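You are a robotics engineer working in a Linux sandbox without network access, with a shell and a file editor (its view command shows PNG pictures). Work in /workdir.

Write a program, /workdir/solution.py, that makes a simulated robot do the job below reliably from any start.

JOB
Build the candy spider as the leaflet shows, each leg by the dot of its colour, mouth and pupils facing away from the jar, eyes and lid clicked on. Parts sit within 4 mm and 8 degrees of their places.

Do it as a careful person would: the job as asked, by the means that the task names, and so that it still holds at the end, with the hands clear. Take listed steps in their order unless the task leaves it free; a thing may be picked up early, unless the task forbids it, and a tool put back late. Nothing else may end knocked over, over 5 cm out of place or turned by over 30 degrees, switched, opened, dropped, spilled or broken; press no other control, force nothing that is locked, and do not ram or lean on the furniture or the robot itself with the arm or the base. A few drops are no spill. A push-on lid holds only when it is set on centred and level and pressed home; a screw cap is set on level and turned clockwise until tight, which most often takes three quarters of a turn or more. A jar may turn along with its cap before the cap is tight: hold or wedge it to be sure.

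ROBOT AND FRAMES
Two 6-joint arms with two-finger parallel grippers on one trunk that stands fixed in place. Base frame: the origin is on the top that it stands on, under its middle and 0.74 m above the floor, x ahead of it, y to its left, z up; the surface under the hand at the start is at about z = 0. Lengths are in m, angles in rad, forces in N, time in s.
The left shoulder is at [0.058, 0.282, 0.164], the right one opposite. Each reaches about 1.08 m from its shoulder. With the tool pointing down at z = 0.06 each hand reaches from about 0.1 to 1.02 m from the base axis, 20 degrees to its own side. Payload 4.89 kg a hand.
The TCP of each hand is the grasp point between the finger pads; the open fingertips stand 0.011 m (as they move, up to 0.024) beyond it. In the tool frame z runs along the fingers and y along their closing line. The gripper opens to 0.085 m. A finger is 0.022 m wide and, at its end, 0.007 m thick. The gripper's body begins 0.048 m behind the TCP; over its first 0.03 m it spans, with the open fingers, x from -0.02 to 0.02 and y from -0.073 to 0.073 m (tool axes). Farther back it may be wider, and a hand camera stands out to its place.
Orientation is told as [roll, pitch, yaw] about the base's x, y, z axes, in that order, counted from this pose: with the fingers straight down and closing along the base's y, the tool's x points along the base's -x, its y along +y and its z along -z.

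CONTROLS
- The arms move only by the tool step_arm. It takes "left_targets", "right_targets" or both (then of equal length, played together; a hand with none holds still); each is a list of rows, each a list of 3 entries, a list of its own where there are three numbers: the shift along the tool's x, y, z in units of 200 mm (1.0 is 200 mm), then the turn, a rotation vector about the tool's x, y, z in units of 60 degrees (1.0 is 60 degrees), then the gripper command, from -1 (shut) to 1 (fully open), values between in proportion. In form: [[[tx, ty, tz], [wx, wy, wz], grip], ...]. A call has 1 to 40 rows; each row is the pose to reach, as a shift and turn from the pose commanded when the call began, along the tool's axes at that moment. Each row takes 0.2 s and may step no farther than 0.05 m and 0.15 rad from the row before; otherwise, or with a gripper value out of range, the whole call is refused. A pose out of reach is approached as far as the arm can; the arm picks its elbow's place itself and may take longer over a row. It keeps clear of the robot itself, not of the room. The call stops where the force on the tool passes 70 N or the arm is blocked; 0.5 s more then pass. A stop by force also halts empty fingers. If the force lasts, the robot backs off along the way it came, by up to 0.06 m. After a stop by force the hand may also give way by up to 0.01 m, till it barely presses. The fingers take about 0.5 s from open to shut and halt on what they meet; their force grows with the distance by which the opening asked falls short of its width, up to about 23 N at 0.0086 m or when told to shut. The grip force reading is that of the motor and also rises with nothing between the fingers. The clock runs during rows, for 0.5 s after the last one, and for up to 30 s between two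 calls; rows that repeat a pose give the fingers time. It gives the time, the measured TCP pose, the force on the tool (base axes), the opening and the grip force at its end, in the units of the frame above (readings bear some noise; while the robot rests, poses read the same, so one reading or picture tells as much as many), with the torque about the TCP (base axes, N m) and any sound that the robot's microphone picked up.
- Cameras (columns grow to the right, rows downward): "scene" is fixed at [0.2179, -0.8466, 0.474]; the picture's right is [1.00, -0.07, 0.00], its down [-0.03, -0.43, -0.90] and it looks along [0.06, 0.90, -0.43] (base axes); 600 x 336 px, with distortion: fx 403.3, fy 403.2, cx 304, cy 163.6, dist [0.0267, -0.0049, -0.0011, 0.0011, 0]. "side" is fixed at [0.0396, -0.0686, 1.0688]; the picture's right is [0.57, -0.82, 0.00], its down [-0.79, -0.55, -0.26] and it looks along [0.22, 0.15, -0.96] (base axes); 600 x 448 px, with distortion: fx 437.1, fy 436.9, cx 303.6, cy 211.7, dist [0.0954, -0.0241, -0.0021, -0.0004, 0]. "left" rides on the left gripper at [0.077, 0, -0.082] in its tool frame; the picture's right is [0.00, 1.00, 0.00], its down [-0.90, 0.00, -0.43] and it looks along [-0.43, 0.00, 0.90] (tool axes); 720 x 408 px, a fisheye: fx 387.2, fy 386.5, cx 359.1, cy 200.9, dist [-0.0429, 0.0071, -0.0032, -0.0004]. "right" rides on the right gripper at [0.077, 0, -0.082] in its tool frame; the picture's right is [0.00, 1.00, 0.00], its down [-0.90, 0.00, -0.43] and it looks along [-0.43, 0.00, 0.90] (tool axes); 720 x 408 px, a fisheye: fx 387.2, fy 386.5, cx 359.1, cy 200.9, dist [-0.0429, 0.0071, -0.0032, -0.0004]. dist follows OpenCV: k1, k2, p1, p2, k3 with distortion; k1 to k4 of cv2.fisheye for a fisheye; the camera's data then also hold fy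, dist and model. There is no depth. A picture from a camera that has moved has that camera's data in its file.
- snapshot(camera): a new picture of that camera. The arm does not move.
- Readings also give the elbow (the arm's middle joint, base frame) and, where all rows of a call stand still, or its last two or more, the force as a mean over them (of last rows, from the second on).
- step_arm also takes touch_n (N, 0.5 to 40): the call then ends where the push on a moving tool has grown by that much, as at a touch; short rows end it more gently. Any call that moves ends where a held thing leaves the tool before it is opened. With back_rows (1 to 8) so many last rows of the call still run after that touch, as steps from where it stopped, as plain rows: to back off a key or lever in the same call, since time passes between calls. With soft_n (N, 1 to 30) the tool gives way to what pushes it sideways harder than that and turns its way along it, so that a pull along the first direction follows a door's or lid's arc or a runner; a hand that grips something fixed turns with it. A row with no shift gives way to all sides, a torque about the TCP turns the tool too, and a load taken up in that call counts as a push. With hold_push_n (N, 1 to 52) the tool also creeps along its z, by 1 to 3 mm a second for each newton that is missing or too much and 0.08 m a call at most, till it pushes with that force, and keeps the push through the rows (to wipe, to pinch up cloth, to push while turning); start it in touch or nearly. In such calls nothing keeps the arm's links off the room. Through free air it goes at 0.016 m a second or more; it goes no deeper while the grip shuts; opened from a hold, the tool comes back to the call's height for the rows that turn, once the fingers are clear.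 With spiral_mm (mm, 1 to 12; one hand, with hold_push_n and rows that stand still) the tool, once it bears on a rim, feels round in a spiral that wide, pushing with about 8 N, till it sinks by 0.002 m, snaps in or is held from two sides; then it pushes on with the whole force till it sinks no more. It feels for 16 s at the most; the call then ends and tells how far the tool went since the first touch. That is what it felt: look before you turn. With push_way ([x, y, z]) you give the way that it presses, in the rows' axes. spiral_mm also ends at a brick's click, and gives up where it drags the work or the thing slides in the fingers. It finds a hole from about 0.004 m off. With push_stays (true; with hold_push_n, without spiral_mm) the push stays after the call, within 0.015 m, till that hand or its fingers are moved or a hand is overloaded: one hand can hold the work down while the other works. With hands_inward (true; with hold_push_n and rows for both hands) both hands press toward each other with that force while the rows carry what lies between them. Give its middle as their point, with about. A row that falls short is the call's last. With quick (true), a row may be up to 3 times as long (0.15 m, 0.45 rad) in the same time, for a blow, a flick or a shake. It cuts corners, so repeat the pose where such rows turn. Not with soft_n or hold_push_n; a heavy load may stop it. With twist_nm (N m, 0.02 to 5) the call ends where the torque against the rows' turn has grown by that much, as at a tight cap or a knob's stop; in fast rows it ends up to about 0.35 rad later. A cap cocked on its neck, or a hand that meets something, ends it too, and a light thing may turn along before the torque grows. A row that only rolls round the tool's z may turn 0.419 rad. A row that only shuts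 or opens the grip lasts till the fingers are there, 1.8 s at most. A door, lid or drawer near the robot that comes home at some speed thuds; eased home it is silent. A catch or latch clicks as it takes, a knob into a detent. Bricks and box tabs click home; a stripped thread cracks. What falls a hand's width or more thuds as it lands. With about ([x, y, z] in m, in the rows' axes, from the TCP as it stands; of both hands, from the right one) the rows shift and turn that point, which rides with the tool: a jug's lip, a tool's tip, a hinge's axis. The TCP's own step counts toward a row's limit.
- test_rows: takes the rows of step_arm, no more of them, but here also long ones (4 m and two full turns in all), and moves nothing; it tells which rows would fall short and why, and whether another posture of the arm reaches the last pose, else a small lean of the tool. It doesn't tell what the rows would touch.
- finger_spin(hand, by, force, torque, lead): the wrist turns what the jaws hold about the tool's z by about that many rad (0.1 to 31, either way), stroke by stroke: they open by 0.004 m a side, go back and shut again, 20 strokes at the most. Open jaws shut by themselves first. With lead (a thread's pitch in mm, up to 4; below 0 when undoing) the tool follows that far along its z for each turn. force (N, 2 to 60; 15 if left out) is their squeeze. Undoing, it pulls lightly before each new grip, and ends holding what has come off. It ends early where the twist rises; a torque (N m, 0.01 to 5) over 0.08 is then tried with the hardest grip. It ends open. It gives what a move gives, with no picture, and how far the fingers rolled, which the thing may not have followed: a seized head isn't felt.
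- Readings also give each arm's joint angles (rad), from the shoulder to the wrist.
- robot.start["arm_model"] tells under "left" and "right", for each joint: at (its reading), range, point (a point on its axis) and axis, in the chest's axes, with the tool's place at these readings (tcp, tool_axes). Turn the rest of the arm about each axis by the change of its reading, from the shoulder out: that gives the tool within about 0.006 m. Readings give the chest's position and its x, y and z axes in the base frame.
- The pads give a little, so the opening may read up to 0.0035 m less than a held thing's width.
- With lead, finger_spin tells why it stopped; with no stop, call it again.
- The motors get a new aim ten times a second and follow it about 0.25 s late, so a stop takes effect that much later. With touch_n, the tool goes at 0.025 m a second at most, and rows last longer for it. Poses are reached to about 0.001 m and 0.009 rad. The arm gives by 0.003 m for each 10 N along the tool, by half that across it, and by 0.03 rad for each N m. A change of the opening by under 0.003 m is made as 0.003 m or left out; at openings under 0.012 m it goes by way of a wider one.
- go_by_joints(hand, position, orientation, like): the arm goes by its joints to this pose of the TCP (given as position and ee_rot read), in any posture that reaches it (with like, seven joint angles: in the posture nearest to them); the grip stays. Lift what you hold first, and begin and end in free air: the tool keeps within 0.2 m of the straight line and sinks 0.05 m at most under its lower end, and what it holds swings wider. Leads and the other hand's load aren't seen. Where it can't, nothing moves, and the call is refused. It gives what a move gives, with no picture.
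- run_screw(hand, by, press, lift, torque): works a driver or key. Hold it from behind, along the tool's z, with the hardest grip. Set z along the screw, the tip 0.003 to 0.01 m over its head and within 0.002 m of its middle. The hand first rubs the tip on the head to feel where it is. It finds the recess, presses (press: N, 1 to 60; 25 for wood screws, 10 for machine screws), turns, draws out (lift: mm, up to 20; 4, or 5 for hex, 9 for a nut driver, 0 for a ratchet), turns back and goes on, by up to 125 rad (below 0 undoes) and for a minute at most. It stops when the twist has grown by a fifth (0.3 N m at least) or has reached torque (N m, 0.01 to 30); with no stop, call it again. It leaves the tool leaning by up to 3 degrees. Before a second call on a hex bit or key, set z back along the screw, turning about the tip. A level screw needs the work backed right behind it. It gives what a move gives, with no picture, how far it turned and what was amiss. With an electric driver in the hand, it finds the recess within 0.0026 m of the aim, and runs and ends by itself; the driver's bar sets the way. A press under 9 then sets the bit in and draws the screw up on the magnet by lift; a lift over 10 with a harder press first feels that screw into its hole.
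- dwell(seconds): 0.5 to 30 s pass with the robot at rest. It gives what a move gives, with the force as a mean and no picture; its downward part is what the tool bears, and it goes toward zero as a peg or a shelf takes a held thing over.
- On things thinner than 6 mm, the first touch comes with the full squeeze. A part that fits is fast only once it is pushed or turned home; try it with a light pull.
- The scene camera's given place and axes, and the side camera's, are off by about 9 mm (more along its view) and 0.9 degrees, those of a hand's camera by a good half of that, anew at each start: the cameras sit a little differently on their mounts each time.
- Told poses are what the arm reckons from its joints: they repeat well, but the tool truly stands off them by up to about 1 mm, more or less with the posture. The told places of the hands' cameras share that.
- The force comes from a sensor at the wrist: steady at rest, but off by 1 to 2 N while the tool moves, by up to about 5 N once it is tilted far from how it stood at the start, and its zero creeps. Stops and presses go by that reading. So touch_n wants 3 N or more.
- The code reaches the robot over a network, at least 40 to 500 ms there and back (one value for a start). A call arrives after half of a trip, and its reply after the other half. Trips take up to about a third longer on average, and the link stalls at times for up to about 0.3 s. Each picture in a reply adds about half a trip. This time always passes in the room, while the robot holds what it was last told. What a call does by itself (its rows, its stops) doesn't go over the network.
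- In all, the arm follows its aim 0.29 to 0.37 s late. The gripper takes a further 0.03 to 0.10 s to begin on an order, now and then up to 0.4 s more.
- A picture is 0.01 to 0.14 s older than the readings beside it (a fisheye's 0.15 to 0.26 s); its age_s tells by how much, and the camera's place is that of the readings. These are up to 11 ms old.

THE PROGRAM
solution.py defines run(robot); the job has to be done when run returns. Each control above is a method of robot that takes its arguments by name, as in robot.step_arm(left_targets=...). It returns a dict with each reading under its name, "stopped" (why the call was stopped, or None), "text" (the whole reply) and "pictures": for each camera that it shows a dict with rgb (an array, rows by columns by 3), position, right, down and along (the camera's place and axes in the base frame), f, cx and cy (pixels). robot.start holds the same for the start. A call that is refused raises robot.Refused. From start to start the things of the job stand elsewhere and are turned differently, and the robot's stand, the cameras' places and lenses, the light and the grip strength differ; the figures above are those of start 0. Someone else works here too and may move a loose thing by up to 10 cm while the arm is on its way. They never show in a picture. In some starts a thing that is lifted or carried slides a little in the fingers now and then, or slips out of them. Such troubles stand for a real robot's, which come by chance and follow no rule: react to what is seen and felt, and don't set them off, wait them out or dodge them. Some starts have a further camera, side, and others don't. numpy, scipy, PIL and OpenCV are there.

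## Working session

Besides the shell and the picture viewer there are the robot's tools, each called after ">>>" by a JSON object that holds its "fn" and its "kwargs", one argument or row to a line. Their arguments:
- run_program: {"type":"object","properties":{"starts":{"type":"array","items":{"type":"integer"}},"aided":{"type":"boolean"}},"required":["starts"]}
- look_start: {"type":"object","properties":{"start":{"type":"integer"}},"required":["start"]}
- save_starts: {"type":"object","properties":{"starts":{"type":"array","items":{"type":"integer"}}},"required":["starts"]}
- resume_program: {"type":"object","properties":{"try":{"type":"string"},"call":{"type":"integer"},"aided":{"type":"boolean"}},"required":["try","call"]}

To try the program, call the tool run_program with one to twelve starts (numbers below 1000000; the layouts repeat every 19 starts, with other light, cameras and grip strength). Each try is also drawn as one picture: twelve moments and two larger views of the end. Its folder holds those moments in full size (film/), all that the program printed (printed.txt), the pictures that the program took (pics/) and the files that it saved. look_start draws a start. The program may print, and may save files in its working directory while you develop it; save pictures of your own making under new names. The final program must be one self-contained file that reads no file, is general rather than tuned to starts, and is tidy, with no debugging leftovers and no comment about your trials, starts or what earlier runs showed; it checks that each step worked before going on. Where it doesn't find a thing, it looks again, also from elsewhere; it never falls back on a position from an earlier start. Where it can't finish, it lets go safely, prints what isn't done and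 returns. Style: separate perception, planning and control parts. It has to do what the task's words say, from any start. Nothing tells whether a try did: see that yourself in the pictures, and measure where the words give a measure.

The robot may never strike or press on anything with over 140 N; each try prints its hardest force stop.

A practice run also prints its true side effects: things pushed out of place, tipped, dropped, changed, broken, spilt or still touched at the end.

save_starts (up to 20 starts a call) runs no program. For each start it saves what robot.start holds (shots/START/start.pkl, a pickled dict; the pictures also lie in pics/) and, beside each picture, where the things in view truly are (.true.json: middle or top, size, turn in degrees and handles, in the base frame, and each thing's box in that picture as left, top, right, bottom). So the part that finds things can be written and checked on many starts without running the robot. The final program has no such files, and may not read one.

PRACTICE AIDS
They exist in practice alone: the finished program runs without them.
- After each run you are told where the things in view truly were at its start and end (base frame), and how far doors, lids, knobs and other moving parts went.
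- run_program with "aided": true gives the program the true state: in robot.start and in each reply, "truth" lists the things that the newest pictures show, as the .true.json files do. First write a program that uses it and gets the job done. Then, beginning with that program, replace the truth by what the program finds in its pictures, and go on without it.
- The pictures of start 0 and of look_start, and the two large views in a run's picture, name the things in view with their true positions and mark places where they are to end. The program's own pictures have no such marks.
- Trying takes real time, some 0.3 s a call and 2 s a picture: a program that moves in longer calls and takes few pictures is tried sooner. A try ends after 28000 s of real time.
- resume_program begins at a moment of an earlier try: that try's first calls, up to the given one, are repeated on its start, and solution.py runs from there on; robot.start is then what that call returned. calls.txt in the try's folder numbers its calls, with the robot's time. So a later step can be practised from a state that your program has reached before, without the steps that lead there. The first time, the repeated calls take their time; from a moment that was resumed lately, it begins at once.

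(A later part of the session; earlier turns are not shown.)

```bash
cd /workdir && cat src/3_perception.py
```

```text
# ----------------------------------------------------------------------------------------------
# Perception
# ----------------------------------------------------------------------------------------------

NOMINAL_MOUNT = pose(rot([-0.3485, -0.3488, 1.5432]), [0.0769, 0.0, -0.0814])
UPRIGHT_BONUS = 0.04
ROBOT_FEET = [(0.0, 0.0), (0.06, 0.42), (0.06, -0.42)]


@dataclass(eq=False)
class Thing:
    """A part at a known pose."""
    kind: Kind
    pose: np.ndarray
    seated: bool = False

    @property
    def middle(self):
        return apply(self.pose, self.kind.model.middle)


class Scene:
    """What is known to be where."""

    def __init__(self):
        self.things = []
        self.board = None

    def solids(self, skip=()):
        """(model, pose) of every part and fixture."""
        found = [(thing.kind.model, thing.pose) for thing in self.things if thing not in skip]
        if self.board is not None:
            found += [(model, self.board) for model in STANDS + [LEAFLET]]
        return found

    def floor(self, points, margin=0.0):
        """Height of the board or the table under points."""
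        if self.board is None:
            return np.full(np.shape(points)[:-1], BOARD_TOP)
        local = apply(inv(self.board), points)
        return BOARD_TOP * ((abs(local[..., 0] - 0.02) < 0.16 + margin) & (abs(local[..., 1]) < 0.43 + margin))


class Camera:
    """A hand's fisheye camera: its place on the tool and its colour balance."""

    def __init__(self):
        self.mount = NOMINAL_MOUNT.copy()
        self.balance = None


class View:
    """One picture of a hand camera, with the grippers as they stood in it."""

    def __init__(self, picture, camera, tool, grippers):
        self.rgb, self.camera, self.tool, self.grippers = picture['rgb'], camera, tool, grippers
        self.focal = np.array([picture['f'], picture['fy']])
        self.centre = np.array([picture['cx'], picture['cy']])
        self.bend = np.r_[np.asarray(picture['dist'])[::-1], 1.0]
        self.size = np.array(self.rgb.shape[1::-1])
        self.maps = {}

    @property
    def pose(self):
        return self.tool @ self.camera.mount

    def project(self, points, frame=None):
        """Pixels of points in the base frame, seen from this view's pose or from frame."""
        local = apply(inv(self.pose if frame is None else frame), points)
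        off_axis = norm(local[..., :2]) + 1e-12
        angle = np.arctan2(off_axis, local[..., 2])
        scale = angle * np.polyval(self.bend, np.minimum(angle, 1.3) ** 2) / off_axis
        return local[..., :2] * scale[..., None] * self.focal + self.centre

    def rays(self, pixels):
        flat = (pixels - self.centre) / self.focal
        bent = angle = norm(flat) + 1e-12
        for _ in range(6):
            angle = bent / np.polyval(self.bend, angle ** 2)
        local = np.concatenate([flat * (np.sin(angle) / bent)[..., None], np.cos(angle)[..., None]], -1)
        return local @ self.pose[:3, :3].T

    def shows(self, pixels, border=2):
        return ((pixels > border) & (pixels < self.size - 1 - border)).all(-1)

    def image(self):
        """The picture, smoothed and scaled so that the lit board is about 1 in each channel."""
        image = cv2.GaussianBlur(self.rgb.astype(np.float32), (0, 0), 0.7) / self.camera.balance
        return image / np.percentile(image[:300:4, ::4].mean(2), 75).astype(np.float32)

    def likeness(self, colour):
        """For each pixel, from 0 to 1, how well it passes for the colour."""
        if colour not in self.maps:
            self.maps[colour] = self.classify(colour).astype(np.float32)
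        return self.maps[colour]

    def classify(self, colour):
        red, green, blue = np.log(self.image + 0.06).transpose(2, 0, 1)
        warm, cold, light = red - green, blue - green, self.image.max(2)
        if colour == PURPLE:
            return ramp(cold, 0.22, 0.42) * ramp(warm, 0.0, 0.1)
        if colour == ORANGE:
            return ramp(warm + 0.5 * cold, 0.15, 0.27) * ramp(cold, 0.04, -0.06) * ramp(light, 0.2, 0.35)
        if colour == RED:
            return ramp(warm, 0.45, 0.7) * ramp(cold, 0.3, 0.15) * ramp(cold, -0.25, -0.1)
        if colour == DARK:
            grey = ramp(np.hypot(warm, cold - 0.1), 0.36, 0.22)
            return ramp(self.image[..., 0] - np.clip(cold, 0, 0.25), 0.56, 0.34) * grey
        if colour == GREEN:
            return ramp(-warm, 0.04, 0.12) * ramp(-cold, 0.0, 0.08) * ramp(light, 0.25, 0.4)
        if colour == CANDY:
            return self.gaudiness(warm, cold)
        if colour in (GLASS, WHITE):
            return np.full_like(light, 0.5)
        if colour == GLINT:
            return closed(self.likeness(DARK), 15) - self.likeness(DARK)
        if colour == WEB:
            return ramp(cv2.GaussianBlur(self.likeness(GLINT), (0, 0), 3), 0.05, 0.25)
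        return ramp(light / (closed(light, 33) + 0.01), 0.85, 0.6)

    def prominence(self, colour):
        """A map in which parts of the colour stand out from the table and the board."""
        if colour == WHITE:
            red, green, blue = self.image.transpose(2, 0, 1) + 0.01
            return 2 * blue * ramp(green / red, 0.75, 0.9) * ramp(green / blue, 0.6, 0.75)
        if colour == GREEN:
            return np.minimum(6 * cv2.GaussianBlur(self.likeness(GREEN), (0, 0), 5), 1)
        return closed(self.likeness(colour), 7)

    def gaudiness(self, warm, cold):
        """Where the hues round a pixel spread in every direction, as they do among the sweets."""
        size = 0.005 * self.focal[0] / max(self.pose[2, 3] - 0.04, 0.15)

        def mean(values):
            return cv2.GaussianBlur(values, (0, 0), size)

        warm, cold = warm * (self.image.max(2) > 0.3), cold * (self.image.max(2) > 0.3)
        a, b = mean(warm * warm) - mean(warm) ** 2, mean(cold * cold) - mean(cold) ** 2
        c = mean(warm * cold) - mean(warm) * mean(cold)
        spread = np.sqrt(np.maximum((a + b) / 2 - np.hypot((a - b) / 2, c), 0))
        return cv2.erode(closed(ramp(spread, 0.02, 0.045), 3 * size), disc(1.5 * size))

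    def uncovered(self, solids):
        """1 for the pixels that show neither a gripper nor any of the solids, else 0."""
        mask = np.ones(self.rgb.shape[:2], np.uint8)
        for model, frame in self.grippers + list(solids):
            for corners in model.corners:
                points = apply(frame, corners)
                if len(points) <= 8:
                    points = np.vstack([points, ((points[:, None] + points) / 2).reshape(-1, 3)])
                points = points[unit(points - self.pose[:3, 3]) @ self.pose[:3, 2] > 0.25]
                if len(points) > 2:
                    cv2.fillConvexPoly(mask, cv2.convexHull(self.project(points).round().astype(np.int32)), 0)
        return cv2.erode(mask, np.ones((5, 5), np.uint8), borderValue=0).astype(np.float32)


def disc(size):
    return cv2.getStructuringElement(cv2.MORPH_ELLIPSE, (int(size) | 1,) * 2)


def closed(image, size):
    """The image with its dark specks and lines, up to size, filled in."""
    return cv2.morphologyEx(image, cv2.MORPH_CLOSE, disc(size))


def sample(image, pixels):
    """Values of an image at an array of pixels (rows by columns by 2)."""
    return cv2.remap(image, pixels.astype(np.float32), None, cv2.INTER_LINEAR, borderMode=cv2.BORDER_REPLICATE)


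def table_grid(x, y, z, step):
    """Points of a level rectangle, rows along x and columns along y."""
    return np.stack(np.meshgrid(np.arange(*x, step), np.arange(*y, step), [z], indexing='ij'), -1)[:, :, 0]


def balance_colours(views):
    """Take the board, which fills the middle of the table, as each camera's grey."""
    grid = table_grid((0.22, 0.48), (-0.3, 0.3), BOARD_TOP, 0.01)
    for camera in {view.camera for view in views}:
        seen = [(view.rgb, view.project(grid)) for view in views if view.camera is camera]
        colours = np.vstack([sample(rgb, pixels)[views[0].shows(pixels)] for rgb, pixels in seen]).astype(np.float32)
        colours = colours[(colours.mean(1) > np.percentile(colours.mean(1), 40)) & (colours.max(1) < 253)]
        camera.balance = np.median(colours / colours.mean(1, keepdims=True), axis=0)


def sightings(cue, views, solids):
    """Places where the pictures show the cue's patch, the clearest first."""
    grid = table_grid((0.0, 0.7), (-0.66, 0.64), cue.height, cue.radius / 4)
    total, weight = np.zeros((2,) + grid.shape[:2])
    for view in views:
        pixels, distance = view.project(grid), norm(grid - view.pose[:3, 3])
        image = cv2.GaussianBlur(view.prominence(cue.colour), (0, 0), 1.5)
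        size = (cue.radius * view.focal[0] / distance)[..., None]
        inner, outer = (np.sort([sample(image, pixels + size * scale * heading(azimuth)[:2]) for azimuth in circle(10)], 0)
                        for scale in (0.55, 1.5))
        seen = view.shows(pixels) * (sample(cv2.blur(view.uncovered(solids), (15, 15)), pixels) * 0.35 / distance) ** 4
        total += seen * (inner[3:7].mean(0) - outer[-3])
        weight += seen
    score = cv2.GaussianBlur(total / (weight + 0.15), (0, 0), 1)
    for foot in ROBOT_FEET:
        score[norm(grid[..., :2] - foot) < 0.085] = 0
    peaks = (score == cv2.dilate(score, np.ones((9, 9), np.uint8))) & (score > 0.12)
    return list(grid[peaks][np.argsort(-score[peaks])])


class ColourScore:
    """Rates many poses of a model at once by how much of it lies on pixels of the right colours."""

    def __init__(self, model, views, solids):
        self.model, self.views = model, views
        self.points, self.colours, shown = model.spots
        shares = {colour: shown[:, self.colours == colour].sum() / shown.sum() for colour in set(self.colours)}
        self.shown = shown / np.sqrt([shares[colour] for colour in self.colours])
        self.shown /= self.shown.sum(1).mean()
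        self.masks = [view.uncovered(solids) for view in views]
        self.maps = [{colour: (2 * cv2.GaussianBlur(view.likeness(colour), (0, 0), 1.0) - 1) * mask for colour in shares}
                     for view, mask in zip(views, self.masks)]

    def __call__(self, poses):
        points = self.points @ poses[:, :3, :3].transpose(0, 2, 1) + poses[:, None, :3, 3]
        total = np.zeros(len(poses))
        for view, maps in zip(self.views, self.maps):
            sight = np.einsum('hji,hj->hi', poses[:, :3, :3], view.pose[:3, 3] - points.mean(1))
            weights, pixels = self.shown[(sight @ SIGHTS.T).argmax(1)], view.project(points)
            for colour, image in maps.items():
                own = self.colours == colour
                total += (weights[:, own] * sample(image, pixels[:, own])).sum(1)
        return total / len(self.views)


class ShadeScore:
    """Rates poses of an eye by how much of its light and dark the pupil, the glint and the hole explain."""

    MARKS = ((unit(np.array([11, 0, 0.5])), 0.61, -1.5), (unit(np.array([11, -1.9, 2.4])), 0.14, 1.3), (-Z, 0.34, -0.6))

    def __init__(self, model, views, solids):
        self.model = model
        self.maps = [(view, view.uncovered(solids), np.log(view.image.mean(2) + 0.05)) for view in views]

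    def __call__(self, poses):
        """The poses must share one middle."""
        middle, gain, total = apply(poses[0], self.model.middle), np.zeros(len(poses)), 1.0
        for view, mask, image in self.maps:
            normals = spread_directions(1500)
            normals = normals[normals @ unit(view.pose[:3, 3] - middle) > 0.35]
            pixels = view.project(middle + 0.011 * normals)[None]
            free = sample(mask, pixels)[0] > 0.9
            normals, shade = normals[free], sample(image, pixels)[0, free]
            marks = sum(depth * ramp(poses[:, :3, :3] @ way @ normals.T, np.cos(size + 0.05), np.cos(size - 0.05))
                        for way, size, depth in self.MARKS)
            smooth = np.linalg.qr(np.column_stack([np.ones(len(normals)), normals]))[0]
            shade, marks = shade - shade @ smooth @ smooth.T, marks - marks @ smooth @ smooth.T
            gain += 2 * marks @ shade - (marks ** 2).sum(1)
            total += shade @ shade
        return gain / total


def jostled(poses, middle, shift, turn, random):
    """Each of the poses, moved at random about the model's middle by about shift and turn (per axis)."""
    moved = poses.copy()
    moved[:, :3, :3] = rot(random.normal(size=(len(poses), 3)) * turn) @ poses[:, :3, :3]
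    moved[:, :3, 3] += (poses[:, :3, :3] - moved[:, :3, :3]) @ middle + random.normal(size=(len(poses), 3)) * shift
    return moved


def resting_poses(kind, place, floor, spread, count, upright, random):
    """Random poses in which a part might rest on the floor, with its middle near place."""
    downs = [-Z] if upright else kind.lies_on
    axes = np.array([rot(swing(down, -Z)) for down in downs])
    heights = floor - (axes[:, 2] @ kind.model.outline.T).min(1)
    chosen = random.integers(len(axes), size=count)
    poses = np.tile(np.eye(4), (count, 1, 1))
    poses[:, :3, :3] = rot(random.uniform(0, 2 * np.pi, (count, 1)) * Z) @ axes[chosen]
    poses[:, :3, 3] = place + random.uniform(-spread, spread, (count, 3)) - poses[:, :3, :3] @ kind.model.middle
    poses[:, 2, 3] = heights[chosen]
    return poses


def climb(score, poses, keep, shift, turn):
    """The best few distinct ones of the poses, each moved uphill on the score; the best first."""
    model, random, best = score.model, np.random.default_rng(0), []
    landmarks = model.middle + model.radius * np.array([Z, -Z] if model.round else [Z, -Z, X, -X])
    for candidate in poses[np.argsort(-score(poses))[:300]]:
        if len(best) < keep and all(norm(apply(candidate, landmarks) - apply(other, landmarks)).max() > 0.5 * model.radius
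                                    for other in best):
            best.append(candidate)
    best, rows = np.array(best), np.arange(len(best))
    for scale in 0.75 ** np.arange(8):
        tries = jostled(np.repeat(best, 30, axis=0), model.middle, shift * scale, turn * scale, random)
        tries[::30] = best
        values = score(tries).reshape(-1, 30)
        best = tries[rows * 30 + values.argmax(1)]
    return best[np.argsort(-values.max(1))]


class Outline:
    """The visible outline of a model's pieces in one view, and the picture's edges across it."""

    def __init__(self, view, model, frame, solids, reach):
        self.view = view
        self.points, self.normals, pieces = self.trace(model, frame)
        self.pixels = view.project(apply(frame, self.points))
        keep = view.shows(self.pixels, 4) & self.visible(model, frame, solids, pieces) & (model.colours[pieces] != WEB)
        self.points, self.normals, self.pixels = self.points[keep], self.normals[keep], self.pixels[keep]
        self.pieces, self.colours = pieces[keep], model.colours[pieces[keep]]
        self.offsets = np.arange(-4 * int(reach), 4 * int(reach) + 1) / 4
        self.edges = self.find_edges() if keep.any() else np.zeros((0, len(self.offsets)))

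    def trace(self, model, frame):
        points, normals, pieces = [], [], []
        for index, corners in enumerate(model.corners):
            pixels = self.view.project(apply(frame, corners))
            ring = cv2.convexHull(pixels.astype(np.float32), returnPoints=False)[:, 0]
            sides = pixels[np.roll(ring, -1)] - pixels[ring]
            lengths = norm(sides) + 1e-9
            ends = np.cumsum(lengths)
            count = int(np.clip(ends[-1] / 2.5, 8, 150))
            marks = (np.arange(count) + 0.5) / count * ends[-1]
            side = np.searchsorted(ends, marks)
            back = ((ends[side] - marks) / lengths[side])[:, None]
            points.append(corners[ring[side]] * back + corners[np.roll(ring, -1)[side]] * (1 - back))
            normals.append(unit(sides[side][:, ::-1] * (1, -1)))
            pieces += [index] * count
        return np.vstack(points), np.vstack(normals), np.array(pieces)

    def visible(self, model, frame, solids, pieces):
        """Whether each point is in sight and borders on another colour."""
        origin = self.view.pose[:3, 3]
        inner, outer = (self.view.rays(self.pixels + self.normals * step) for step in (-0.7, 1.5))
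        own, beside = (model.depths(apply(inv(frame), origin), rays @ frame[:3, :3]) for rays in (inner, outer))
        distance = norm(apply(frame, self.points) - origin)
        keep = (own.argmin(1) == pieces) & (np.isinf(beside.min(1)) | (model.colours[beside.argmin(1)] != model.colours[pieces]))
        for other, place in self.view.grippers + list(solids):
            middle = apply(place, other.middle) - origin
            near = np.flatnonzero(keep & (norm(np.cross(inner, middle)) < other.radius + 2 * MM))
            for rays in (inner, outer) if len(near) else ():
                keep[near] &= other.depths(apply(inv(place), origin), rays[near] @ place[:3, :3]).min(1) > distance[near]
        return keep

    def find_edges(self):
        """For each point and offset, from 0 to 1, how likely the piece's edge lies there."""
        steps = np.arange(self.offsets[0] - 3, self.offsets[-1] + 3.1, 0.25)
        lines = self.pixels[:, None] + self.normals[:, None] * steps[:, None]
        shades = np.sqrt(sample(self.view.image, lines))
        contrast = norm(shades[:, 6:] - shades[:, :-6])[:, 8:-8]
        middle = contrast[:, 1:-1]
        edges = (middle > contrast[:, :-2]) * (middle >= contrast[:, 2:]) * middle ** 2 / (middle ** 2 + 0.022 ** 2)
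        sweet = np.isin(self.colours, (CANDY, GLASS))
        if sweet.any():
            beyond = cv2.dilate(np.pad(middle[sweet], ((0, 0), (0, 12)))[:, 12:], np.ones((1, 41), np.uint8), anchor=(0, 0))
            edges[sweet] *= np.minimum(1.5 * middle[sweet] ** 2 / (middle[sweet] ** 2 + beyond ** 2 + 1e-9), 1)
        for colour in set(self.colours) - {CANDY, GLASS, WHITE}:
            own = self.colours == colour
            like = sample(self.view.likeness(colour), lines[own])
            strongest = cv2.dilate(middle[own], np.ones((1, 25), np.uint8))
            edges[own] *= np.clip(0.1 + 1.5 * (like[:, 3:-21] - like[:, 21:-3]), 0, 1) * middle[own] / (strongest + 1e-6)
        return edges

    def slopes(self, frame, pivot):
        """How far each point moves across the outline (px) for each of six small moves about pivot."""
        moves = [pivot @ twist(step) @ inv(pivot) @ frame for step in np.eye(6) * 1e-4]
        return np.column_stack([((self.view.project(apply(moved, self.points)) - self.pixels) * self.normals).sum(1) / 1e-4
                                for moved in moves])

    def match(self, expected, blur):
        """The offset of the edge near each expected offset, and the trust in it."""
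        weights = self.edges * np.exp(-0.5 * ((self.offsets - expected[:, None]) / blur) ** 2)
        mass = weights.sum(1) + 1e-9
        return weights @ self.offsets / mass, np.minimum(mass, 1.0)


def best_shift(outlines, slopes, ranges):
    """The shift within ranges (per axis) that lays the outlines on the most edges."""
    axes = [np.linspace(-size, size, 2 * int(min(size / MM, 7)) + 1) * (size >= MM) for size in ranges]
    shifts = np.array(list(itertools.product(*axes)))
    total = np.zeros(len(shifts))
    for outline, slope in zip(outlines, slopes):
        spread = np.minimum(outline.edges @ np.exp(-0.5 * ((outline.offsets[:, None] - outline.offsets) / 1.3) ** 2), 1)
        columns = ((slope[::2, :3] @ shifts.T - outline.offsets[0]) * 4).round().astype(int)
        total += np.take_along_axis(spread[::2], columns.clip(0, len(outline.offsets) - 1), 1).sum(0)
    return shifts[np.argmax(total * (1 - 0.05 * norm(shifts / np.maximum(ranges, MM)) ** 2))]


@dataclass
class Fit:
    """A fitted pose, and the share of its outline that lies on edges."""
    pose: np.ndarray
    support: float
    outlines: list
    merit: float = 0.0


def fit_edges(model, start, views, solids, slack, axes=None):
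    """Move a model from start till its outline lies on the pictures' edges.

    slack tells how far start may be off, along and about axes (those of the base if left out).
    """
    slack, frame, moved = np.array(slack, float), start, np.zeros(6)
    scale = max(view.focal[0] / norm(view.pose[:3, 3] - apply(start, model.middle)) for view in views)
    wide = np.clip(1.3 * scale * slack[:3].max(), 6, 24)
    for reach, blurs in ((wide, (2.5, 2.0, 2.0, 1.5, 1.5)), (5, (2.0, 1.5, 1.5, 1.2, 1.0)), (3, (1.0, 1.0, 0.8, 0.8))):
        pivot = pose(axes, apply(frame, model.middle))
        outlines = [Outline(view, model, frame, solids, reach) for view in views]
        slopes = [outline.slopes(frame, pivot) for outline in outlines]
        step = np.r_[best_shift(outlines, slopes, slack[:3]) if reach > 5 else np.zeros(3), 0, 0, 0]
        for blur in blurs:
            offsets, trust = np.hstack([outline.match(slope @ step, blur) for outline, slope in zip(outlines, slopes)])
            weighted = np.vstack(slopes).T * trust * 0.5
            step = np.linalg.solve(weighted @ np.vstack(slopes) + np.diag(slack ** -2), weighted @ offsets - moved / slack ** 2)
        frame, moved = pivot @ twist(step) @ inv(pivot) @ frame, moved + step
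    return Fit(frame, trust.sum() / (len(trust) + 10), outlines)


def level_slack(shift, turn, height=0.5 * MM):
    """The slack of a part that stands upright at a known height."""
    return shift, shift, height, 0.004, 0.004, turn


def free_slack(shift, turn):
    return shift, shift, shift, turn, turn, turn


def locate(kind, place, spread, views, solids, floors):
    """Fit a part that rests on one of the floors, upright or not, with its middle within spread of place."""
    model, random, slack, fits = kind.model, np.random.default_rng(0), 6 * MM, []
    if kind is EYE:
        globe = fit_edges(GLOBE, pose(None, place), views, solids, (spread, spread, spread, MM, MM, MM))
        place, spread, slack = globe.pose[:3, 3], 0.0, 1.5 * MM
    score = (ShadeScore if kind is EYE else ColourScore)(model, views, solids)

    def rate(start, slack, bonus=0.0):
        fit = fit_edges(model, start, views, solids, slack)
        fit.colour = score(fit.pose[None])[0]
        fit.merit = fit.support + 0.5 * fit.colour + bonus
        if bonus or not kind.stands or tilt_of(fit.pose) > kind.wobble:
            fits.append(fit)
            fits.sort(key=lambda fit: -fit.merit)

    for floor in floors if kind.stands else ():
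        poses = resting_poses(kind, place, floor, spread, 500, True, random)
        for start in climb(score, poses, 1 if model.round else 2, spread / 4 * (X + Y), 0.2 * Z):
            rate(start, level_slack(slack, 0.15), UPRIGHT_BONUS)
    if kind is not BODY:
        poses = resting_poses(kind, place, floors[0], spread, 3000, False, random)
        if kind is EYE:
            poses[:, :3, 3] = place - poses[:, :3, :3] @ model.middle
        for start in climb(score, poses, 10, spread / 4, 0.2)[:4]:
            rate(start, free_slack(slack, 0.15))
    for _ in range(8):
        if tilt_of(fits[0].pose) > kind.wobble and kind is not EYE:
            rate(jostled(fits[0].pose[None], model.middle, MM, 0.1, random)[0], free_slack(4 * MM, 0.15))
    return fits


def calibrate(camera, views, body):
    """Find the camera's true place on its tool from views of the body's dots; gives the body's pose."""
    matches, random = [], np.random.default_rng(0)
    for view in views:
        score = ColourScore(BODY.model, [view], [])
        guesses = jostled(np.tile(body, (400, 1, 1)), 0 * Z, (0.012, 0.012, 0), 0.03 * Z, random)
        guess = climb(score, guesses, 2, np.array([3, 3, 6]) * MM, 0.02 * Z)[0]
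        fit = fit_edges(BODY.model, guess, [view], [], (3 * MM, 3 * MM, 5 * MM, 0.02, 0.02, 0.05))
        outline = Outline(view, BODY.model, fit.pose, [], 3)
        offsets, trust = outline.match(np.zeros(len(outline.points)), 1.0)
        dots = outline.colours != DARK
        if dots.sum() > 40 and trust[dots].mean() > 0.4:
            found = outline.pixels + outline.normals * offsets[:, None]
            matches.append((view, outline.points[dots], outline.normals[dots], found[dots], np.sqrt(trust[dots])))
    if len(matches) < 5:
        return None

    def placed(values):
        return pose(rot(Z * values[9]), values[6:9])

    def misses(values):
        mount = NOMINAL_MOUNT @ twist(values[:6])
        rows = [((view.project(apply(placed(values), points), view.tool @ mount) - found) * normals).sum(1) * trust
                for view, points, normals, found, trust in matches]
        return np.concatenate(rows + [[(values[8] - BODY_TOP) / (0.3 * MM)]])

    values = np.r_[np.zeros(6), body[:3, 3], np.arctan2(body[1, 0], body[0, 0])]
    for loss in ('linear', 'soft_l1'):
        values = least_squares(misses, values, x_scale=MM, loss=loss, f_scale=0.5).x
    camera.mount = NOMINAL_MOUNT @ twist(values[:6])
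    camera.misses = misses(values)
    return placed(values)
```

```bash
cd /workdir && cat src/4_planning.py src/5_control.py && cat dev/collect.py
```

```text
# ----------------------------------------------------------------------------------------------
# Planning
# ----------------------------------------------------------------------------------------------

SIDES = {'left': 1, 'right': -1}
ROLL_LIMIT = 2.98
SELF_GAP = 0.025
LINK_GAP = 0.012
OPEN = 0.085


def chain(*capsules):
    """Balls (x, y, z, radius) along capsules (one end, other end, radius)."""
    balls = []
    for a, b, radius in capsules:
        shares = np.linspace(0, 1, int(norm(b - a) / 0.03) + 2)[:, None]
        balls.append(np.hstack([a + shares * (b - a), np.full_like(shares, radius)]))
    return np.vstack(balls)


def box_gap(boxes, frame, points):
    """Distance of each point from the nearest of the boxes, which lie in frame."""
    local = apply(inv(frame), points)[:, None]
    outside = np.maximum(boxes[:, 0] - local, local - boxes[:, 1])
    return (norm(np.maximum(outside, 0)) + np.minimum(outside.max(2), 0)).min(1)


def ball_gap(a, b):
    return (norm(a[:, None, :3] - b[:, :3]) - a[:, 3:] - b[:, 3]).min()


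POST = chain((np.zeros(3), Z * 1.0, 0.05))


class Posture:
    """Where an arm's links lie for a pose of its tool."""

    def __init__(self, side, tool):
        self.sign, self.pointing = SIDES[side], tool[:3, 2]
        self.shoulder = np.array([0.06, 0.42 * self.sign, 0.164])
        self.wrist = tool[:3, 3] - 0.242 * self.pointing
        out = self.wrist - self.shoulder
        radius = max(np.hypot(out[0], out[1]), 0.134)
        self.ahead = heading(np.arctan2(out[1], out[0]) + self.sign * np.arcsin(0.134 / radius))
        sideways = np.cross(self.pointing, np.cross(Z, self.ahead))
        self.wrist_axis = unit(sideways)
        self.roll = np.arctan2(-tool[:3, 1] @ self.wrist_axis, -tool[:3, 0] @ self.wrist_axis)
        self.knuckle = self.wrist - 0.1 * self.wrist_axis
        self.span = np.array([self.ahead, Z]) @ (self.knuckle - self.shoulder)
        self.reachable = (radius > 0.15 and 0.168 < norm(self.span) < 0.805 and norm(sideways) > 0.35
                          and self.wrist_axis @ self.ahead > 0.2 and abs(self.roll) < ROLL_LIMIT)

    def axes(self, roll):
        """The tool's axes with the last joint at roll."""
        across = np.cross(self.pointing, self.wrist_axis)
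        x = np.sin(roll) * across - np.cos(roll) * self.wrist_axis
        return np.column_stack([x, np.cross(self.pointing, x), self.pointing])

    def balls(self):
        """The arm as balls: its root (foot, shoulder, upper arm), its middle, and its wrist."""
        reach, inward = norm(self.span), self.sign * np.cross(self.ahead, Z)
        rise = np.arctan2(*self.span[::-1]) + np.arccos(np.clip((0.027 + reach ** 2) / (0.85 * reach), -1, 1))
        upper = np.cos(rise) * self.ahead + np.sin(rise) * Z
        top, elbow, joint = self.shoulder, self.shoulder + 0.425 * upper, self.knuckle - 0.127 * inward
        root = chain((top - 0.164 * Z, top + 0.02 * Z, 0.06), (top + 0.038 * inward, top + 0.158 * inward, 0.06),
                     (top + 0.138 * inward, top + 0.138 * inward + 0.4 * upper, 0.05))
        middle = chain((elbow + 0.027 * inward, elbow + 0.147 * inward, 0.055), (elbow + 0.007 * inward, joint, 0.038),
                       (joint - 0.02 * inward, joint + 0.12 * inward, 0.04))
        wrist = chain((self.knuckle, self.wrist, 0.04),
                      (self.wrist - 0.02 * self.pointing, self.wrist + 0.1 * self.pointing, 0.04))
        return root, middle, wrist


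class Planner:
    """Chooses poses and paths that the arms can take without touching anything."""

    def __init__(self, scene, hands):
        self.scene, self.hands = scene, hands

    def room(self, hand, tool, opening, skip=(), load=None, partner=None):
        """The least gap round the gripper (and its load) at tool; negative where the arm can't go.

        partner is (tool, opening) of the other hand, where that is to stand elsewhere than now.
        """
        posture, boxes = Posture(hand.side, tool), gripper_boxes(round(opening / MM))
        if not posture.reachable:
            return -1.0
        other_tool, other_opening = partner or (hand.other.tool, hand.other.width)
        root, middle, wrist = posture.balls
        limbs = np.vstack([middle, wrist])
        other = np.vstack(Posture(hand.other.side, other_tool).balls + (POST,))
        robot = np.vstack([root, other])
        corners = apply(tool, gripper_model(round(opening / MM)).outline)
        if (min((box_gap(boxes, tool, robot[:, :3]) - robot[:, 3]).min(), ball_gap(limbs, other), ball_gap(wrist, root))
                < SELF_GAP or (limbs[:, 2] - limbs[:, 3]).min() < 2 * LINK_GAP or abs(corners[:, 1]).max() > 0.72):
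            return -1.0
        gaps = [0.05, (corners[:, 2] - self.scene.floor(corners, 0.01)).min() + 1.5 * MM]
        cargo = None
        if load is not None:
            cargo = apply(tool @ load.hold, load.thing.kind.model.skin[::4])
            gaps += [(cargo[:, 2] - BOARD_TOP).min(), (norm(cargo[:, None] - robot[:, :3]) - robot[:, 3]).min()]
        solids = self.scene.solids(skip) + [(gripper_model(round(other_opening / MM)), other_tool)]
        for model, frame in solids:
            gaps.append(self.gap_to(model, frame, boxes, tool, limbs, cargo))
        return min(gaps)

    @staticmethod
    def gap_to(model, frame, boxes, tool, limbs, cargo):
        """The least gap between one solid and a gripper, its arm and its cargo."""
        middle, least = apply(frame, model.middle), 0.05
        if box_gap(boxes, tool, middle[None])[0] < model.radius + least:
            local = inv(frame) @ tool
            near = model.skin[norm(model.skin - apply(local, -0.06 * Z)) < 0.16]
            least = box_gap(boxes, local, near).min(initial=least)
        near = limbs[norm(limbs[:, :3] - middle) < model.radius + 0.1]
        if len(near):
            distances = model.tree.query(apply(inv(frame), near[:, :3]), distance_upper_bound=0.12)[0]
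            least = min(least, (distances - near[:, 3]).min() - LINK_GAP)
        if cargo is not None and norm(cargo - middle).min() < model.radius + 0.03:
            least = min(least, model.tree.query(apply(inv(frame), cargo), distance_upper_bound=0.03)[0].min())
        return least

    @staticmethod
    def glide(side, start, end):
        """Poses from start to end: the TCP goes straight and the last joint turns evenly."""
        rolls = Posture(side, start).roll, Posture(side, end).roll
        lean = swing(start[:3, 2], end[:3, 2])
        count = int(max(gap(start, end)[0] / 0.025, (abs(rolls[1] - rolls[0]) + norm(lean)) / 0.12)) + 1
        poses = []
        for share in np.arange(1, count + 1) / count:
            tool = pose(rot(lean * share) @ start[:3, :3], start[:3, 3] + share * (end[:3, 3] - start[:3, 3]))
            poses.append(pose(Posture(side, tool).axes(rolls[0] + share * (rolls[1] - rolls[0])), tool[:3, 3]))
        return poses

    def route(self, hand, goal):
        """Poses that lead the hand to goal through free air, or None."""
        skip = [hand.load.thing] if hand.load else []
        opening = hand.width if hand.load else hand.opening

        def room(tool):
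            return self.room(hand, tool, opening, skip, hand.load)

        ends = [(tool, room(tool)) for tool in (hand.tool, goal)]

        def clear(tool):
            needed = min([0.015] + [spare - 1.5 * MM + 0.1 * gap(tool, end)[0] for end, spare in ends if spare > -0.5])
            return room(tool) >= needed or (ends[0][1] < -0.5 and gap(tool, hand.tool)[0] < 0.03)

        for stops in self.detours(hand, goal):
            if all(map(clear, stops)):
                stops = [hand.tool] + stops + [goal]
                poses = [tool for a, b in zip(stops, stops[1:]) for tool in self.glide(hand.side, a, b)]
                if all(map(clear, poses[::4])) and all(map(clear, poses)):
                    return poses
        return None

    @staticmethod
    def detours(hand, goal):
        """Lists of stops on the way to goal, the plainest first."""
        start, sign = hand.tool, SIDES[hand.side]
        yield []
        for height in (0.13, 0.18, 0.23, 0.3, 0.36):
            raised = [shifted(tool, Z * (height - tool[2, 3])) for tool in (start, goal) if tool[2, 3] < height]
            if raised:
                yield raised
        rolls = [Posture(hand.side, tool).roll for tool in (start, goal)]
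        for lift, x, y, z in itertools.product((0.0, 0.05, 0.1), (0.38, 0.3, 0.48), (0.15, 0.35, 0.0), (0.2, 0.3)):
            hub = pose(DOWN, (x, y * sign, z))
            hubs = [pose(Posture(hand.side, hub).axes(roll), hub[:3, 3]) for roll in rolls]
            yield [shifted(start, lift * Z)] + hubs + [shifted(goal, lift * Z)]

    def view_pose(self, hand, target, direction, distance):
        """A tool pose from which the camera looks at target from direction, or None."""
        place = target + direction * distance
        facing = rot(swing(-Z, -direction)) @ DOWN
        now = Posture(hand.side, hand.tool).roll
        tools = [pose(facing @ rot(Z * roll) @ rot(-0.08 * X), place) @ inv(hand.camera.mount) for roll in circle(12)]
        tools.sort(key=lambda tool: abs(Posture(hand.side, tool).roll - now) + 3 * (1 + tool[2, 2]))
        for tool in tools:
            if self.room(hand, tool, hand.opening) > 0.018 and self.sight_free(hand, tool, place, target):
                return tool
        return None

    def viewpoints(self, hand, target, distance, tilts=(0.75, 0.45), first=None):
        """Yield tool poses that show target, each from a direction far from those before."""
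        left = [heading(azimuth, tilt) for tilt in tilts for azimuth in circle(12)] + [heading(0, 0.05)]
        first = unit(apply(hand.tool, hand.camera.mount[:3, 3]) - target) if first is None else first
        left.sort(key=lambda direction: direction @ first)
        used = []
        while left:
            direction = left.pop()
            tools = (self.view_pose(hand, target, direction, distance * scale) for scale in (1.0, 1.25, 1.6))
            tool = next((tool for tool in tools if tool is not None), None)
            if tool is not None:
                yield tool
                used.append(direction)
                left.sort(key=lambda direction: -max(used @ direction))

    def overview_poses(self, hand):
        """Tool poses from which the camera looks down on the hand's half of the table."""
        sign = SIDES[hand.side]
        level = rot(swing(DOWN @ hand.camera.mount[:3, 2], -Z)) @ DOWN
        return [pose(level, (x, y * sign, 0.32)) for x, y in ((0.52, 0.42), (0.5, 0.14), (0.24, 0.1), (0.33, 0.42))]

    def calibration_poses(self, hand, target):
        """Tool poses that show target at many places in the picture and from many sides."""
        poses = []
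        for x, y, distance, yaw, lean in ((0, 0.11, 0.24, 0, -0.15), (0, -0.11, 0.24, 0, -0.15), (0.04, 0, 0.17, 0, -0.15),
                                          (-0.03, 0, 0.27, 0, 0.2), (0.04, 0, 0.2, 1.57, 0.25), (-0.04, 0, 0.2, 1.57, -0.25),
                                          (0.04, 0, 0.2, -1.57, 0.25), (-0.04, 0, 0.2, -1.57, -0.25)):
            axes = rot(Z * yaw) @ rot(-Y * lean) @ DOWN
            eye = pose(axes) @ NOMINAL_MOUNT
            poses.append(pose(axes, target + (x, y, 0) - eye[:3, 2] * distance - eye[:3, 3]))
        return [tool for tool in poses if self.room(hand, tool, hand.opening) > 0.015]

    def sight_free(self, hand, tool, place, target):
        balls = np.vstack([Posture(hand.side, tool).balls[0], *Posture(hand.other.side, hand.other.tool).balls])
        return ball_gap(chain((place, target, 0.015)), balls) > 0

    def parking(self, hand):
        return pose(DOWN, (0.36, 0.47 * SIDES[hand.side], 0.33))


# ----------------------------------------------------------------------------------------------
# Control
# ----------------------------------------------------------------------------------------------


class Setback(Exception):
    """A step didn't go as planned; it may be tried again."""


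class Dropped(Setback):
    """The part left the fingers."""


@dataclass(eq=False)
class Load:
    """A held part, its grip, and its pose in the tool frame."""
    thing: Thing
    grip: Grip
    hold: np.ndarray


class Hand:
    """One arm with its gripper and camera."""

    def __init__(self, robot, side):
        self.robot, self.side = robot, side
        self.camera, self.other, self.load = Camera(), None, None
        self.clicks = 0
        self.read(robot.start)
        self.opening = min(self.width, OPEN)

    def read(self, reply):
        axes = Rotation.from_euler('xyz', reply[self.side + '_ee_rot']).as_matrix() @ DOWN
        self.tool = pose(axes, reply[self.side + '_position'])
        self.width = max(reply[self.side + '_grip_width'], 0.0)
        self.force = np.array(reply[self.side + '_ft_force'])
        if self.load:
            self.load.thing.pose = self.tool @ self.load.hold

    def send(self, poses, **options):
        """One call of step_arm; true if it ended early."""
        rows = []
        for tool in poses:
            step = inv(self.tool) @ tool
            rows.append([(step[:3, 3] / 0.2).tolist(), (rotvec(step[:3, :3]) / (np.pi / 3)).tolist(),
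                         float(2 * self.opening / OPEN - 1)])
        reply = self.robot.step_arm(**{self.side + '_targets': rows}, **options)
        self.read(reply)
        self.other.read(reply)
        self.clicks += any('snap' in line or 'click' in line for line in reply['text'].splitlines() if 'heard' in line)
        if self.load and self.width < self.load.grip.width / 2:
            name, self.load = self.load.thing.kind.name, None
            raise Dropped(f'the {name} left the fingers')
        if 'out of reach' in reply['text']:
            raise Setback(f'the {self.side} hand fell short of its aim')
        return reply['stopped'] is not None

    def follow(self, poses, stride=0.045, **options):
        """Move through poses; true if a touch ended the move."""
        fine, last = [], self.tool
        for tool in poses:
            distance, angle = gap(last, tool)
            count = int(max(distance / stride, angle / 0.135)) + 1
            turn = rotvec(last[:3, :3].T @ tool[:3, :3])
            fine += [pose(last[:3, :3] @ rot(turn * share), last[:3, 3] + share * (tool[:3, 3] - last[:3, 3]))
                     for share in np.arange(1, count + 1) / count]
            last = tool
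        while fine:
            count = next((i for i, tool in enumerate(fine[:39]) if gap(self.tool, tool)[1] > 2.8), 39)
            batch, fine = fine[:count], fine[count:]
            if self.send(batch + batch[-1:], **options):
                if 'touch_n' not in options:
                    raise Setback(f'the {self.side} hand was stopped on its way')
                return True
            if fine and (gap(self.tool, fine[0])[0] > 0.049 or gap(self.tool, fine[0])[1] > 0.149):
                return self.follow(fine, stride, **options)
        return False

    def set_opening(self, opening):
        self.opening = min(opening, OPEN)
        self.send([self.tool] * 2)

    def look(self):
        picture = self.robot.snapshot(camera=self.side)['pictures'][self.side]
        grippers = [(gripper_model(round(hand.width / MM), hand is self), hand.tool) for hand in (self, self.other)]
        return View(picture, self.camera, self.tool, grippers)


import pickle
LOG=[]
KINDS={'spider body':BODY,'globe jar':JAR,'cobweb lid':LID,'spider head':HEAD,'googly eye':EYE,'short spider leg':LEGS[ORANGE],'long spider leg':LEGS[PURPLE]}
def run(robot):
    try: collect(robot)
    finally: pickle.dump(LOG,open('log.pkl','wb'))
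def collect(robot):
    L,R=Hand(robot,'left'),Hand(robot,'right'); L.other,R.other=R,L
    scene=Scene(); P=Planner(scene,[L,R]); seen={}
    def look(h,tag):
        r=robot.snapshot(camera=h.side); pic=dict(r['pictures'][h.side]); pic['rgb']=cv2.imencode('.png',pic['rgb'])[1]
        LOG.append(dict(tag=tag,pic=pic,side=h.side,tool=h.tool,width=h.width,other=(h.other.tool,h.other.width),truth=r['truth']))
        for t in r['truth']:
            if t['name'] in KINDS: seen[(t['name'],round(t['centre'][0],2),round(t['centre'][1],2))]=t
    def go(h,T):
        path=P.route(h,T)
        if path is None: print('no route',h.side,T[:3,3].round(3)); return False
        try: h.follow(path)
        except Setback as e: print(e,T[:3,3].round(3)); return False
        return True
    go(R,P.parking(R))
    for h in (L,R):
        for T in P.overview_poses(h):
            if go(h,T): look(h,'over')
        go(h,P.parking(h))
    for t in seen.values():
        k=KINDS[t['name']]; yaw=np.radians(t['yaw']+(90 if k is BODY else 0 if 'leg' in k.name else -90)); A=rot(Z*yaw)
        scene.things.append(Thing(k,pose(A,np.array(t['centre'])-A@k.model.middle)))
    print(len(scene.things),'things')
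    body=[t for t in scene.things if t.kind is BODY][0]; scene.board=shifted(body.pose,-Z*body.pose[2,3])
    for h in (L,R):
        for T in P.calibration_poses(h,body.pose[:3,3]):
            if go(h,T): look(h,'cal')
        legs=[t for t in scene.things if 'leg' in t.kind.name and t.middle[1]*SIDES[h.side]>body.middle[1]*SIDES[h.side]]
        for t in [t for t in scene.things if t.kind in ((HEAD,EYE) if h is L else (JAR,LID))]+legs[:1]:
            n=0
            for T in P.viewpoints(h,t.middle,0.125+1.1*t.kind.model.radius):
                if go(h,T): look(h,(t.kind.name,tuple(t.middle.round(3)))); n+=1
                if n==(3 if 'leg' in t.kind.name or t.kind is LID else 4): break
            if n<3: print('few views',t.kind.name,n)
        go(h,P.parking(h))
```

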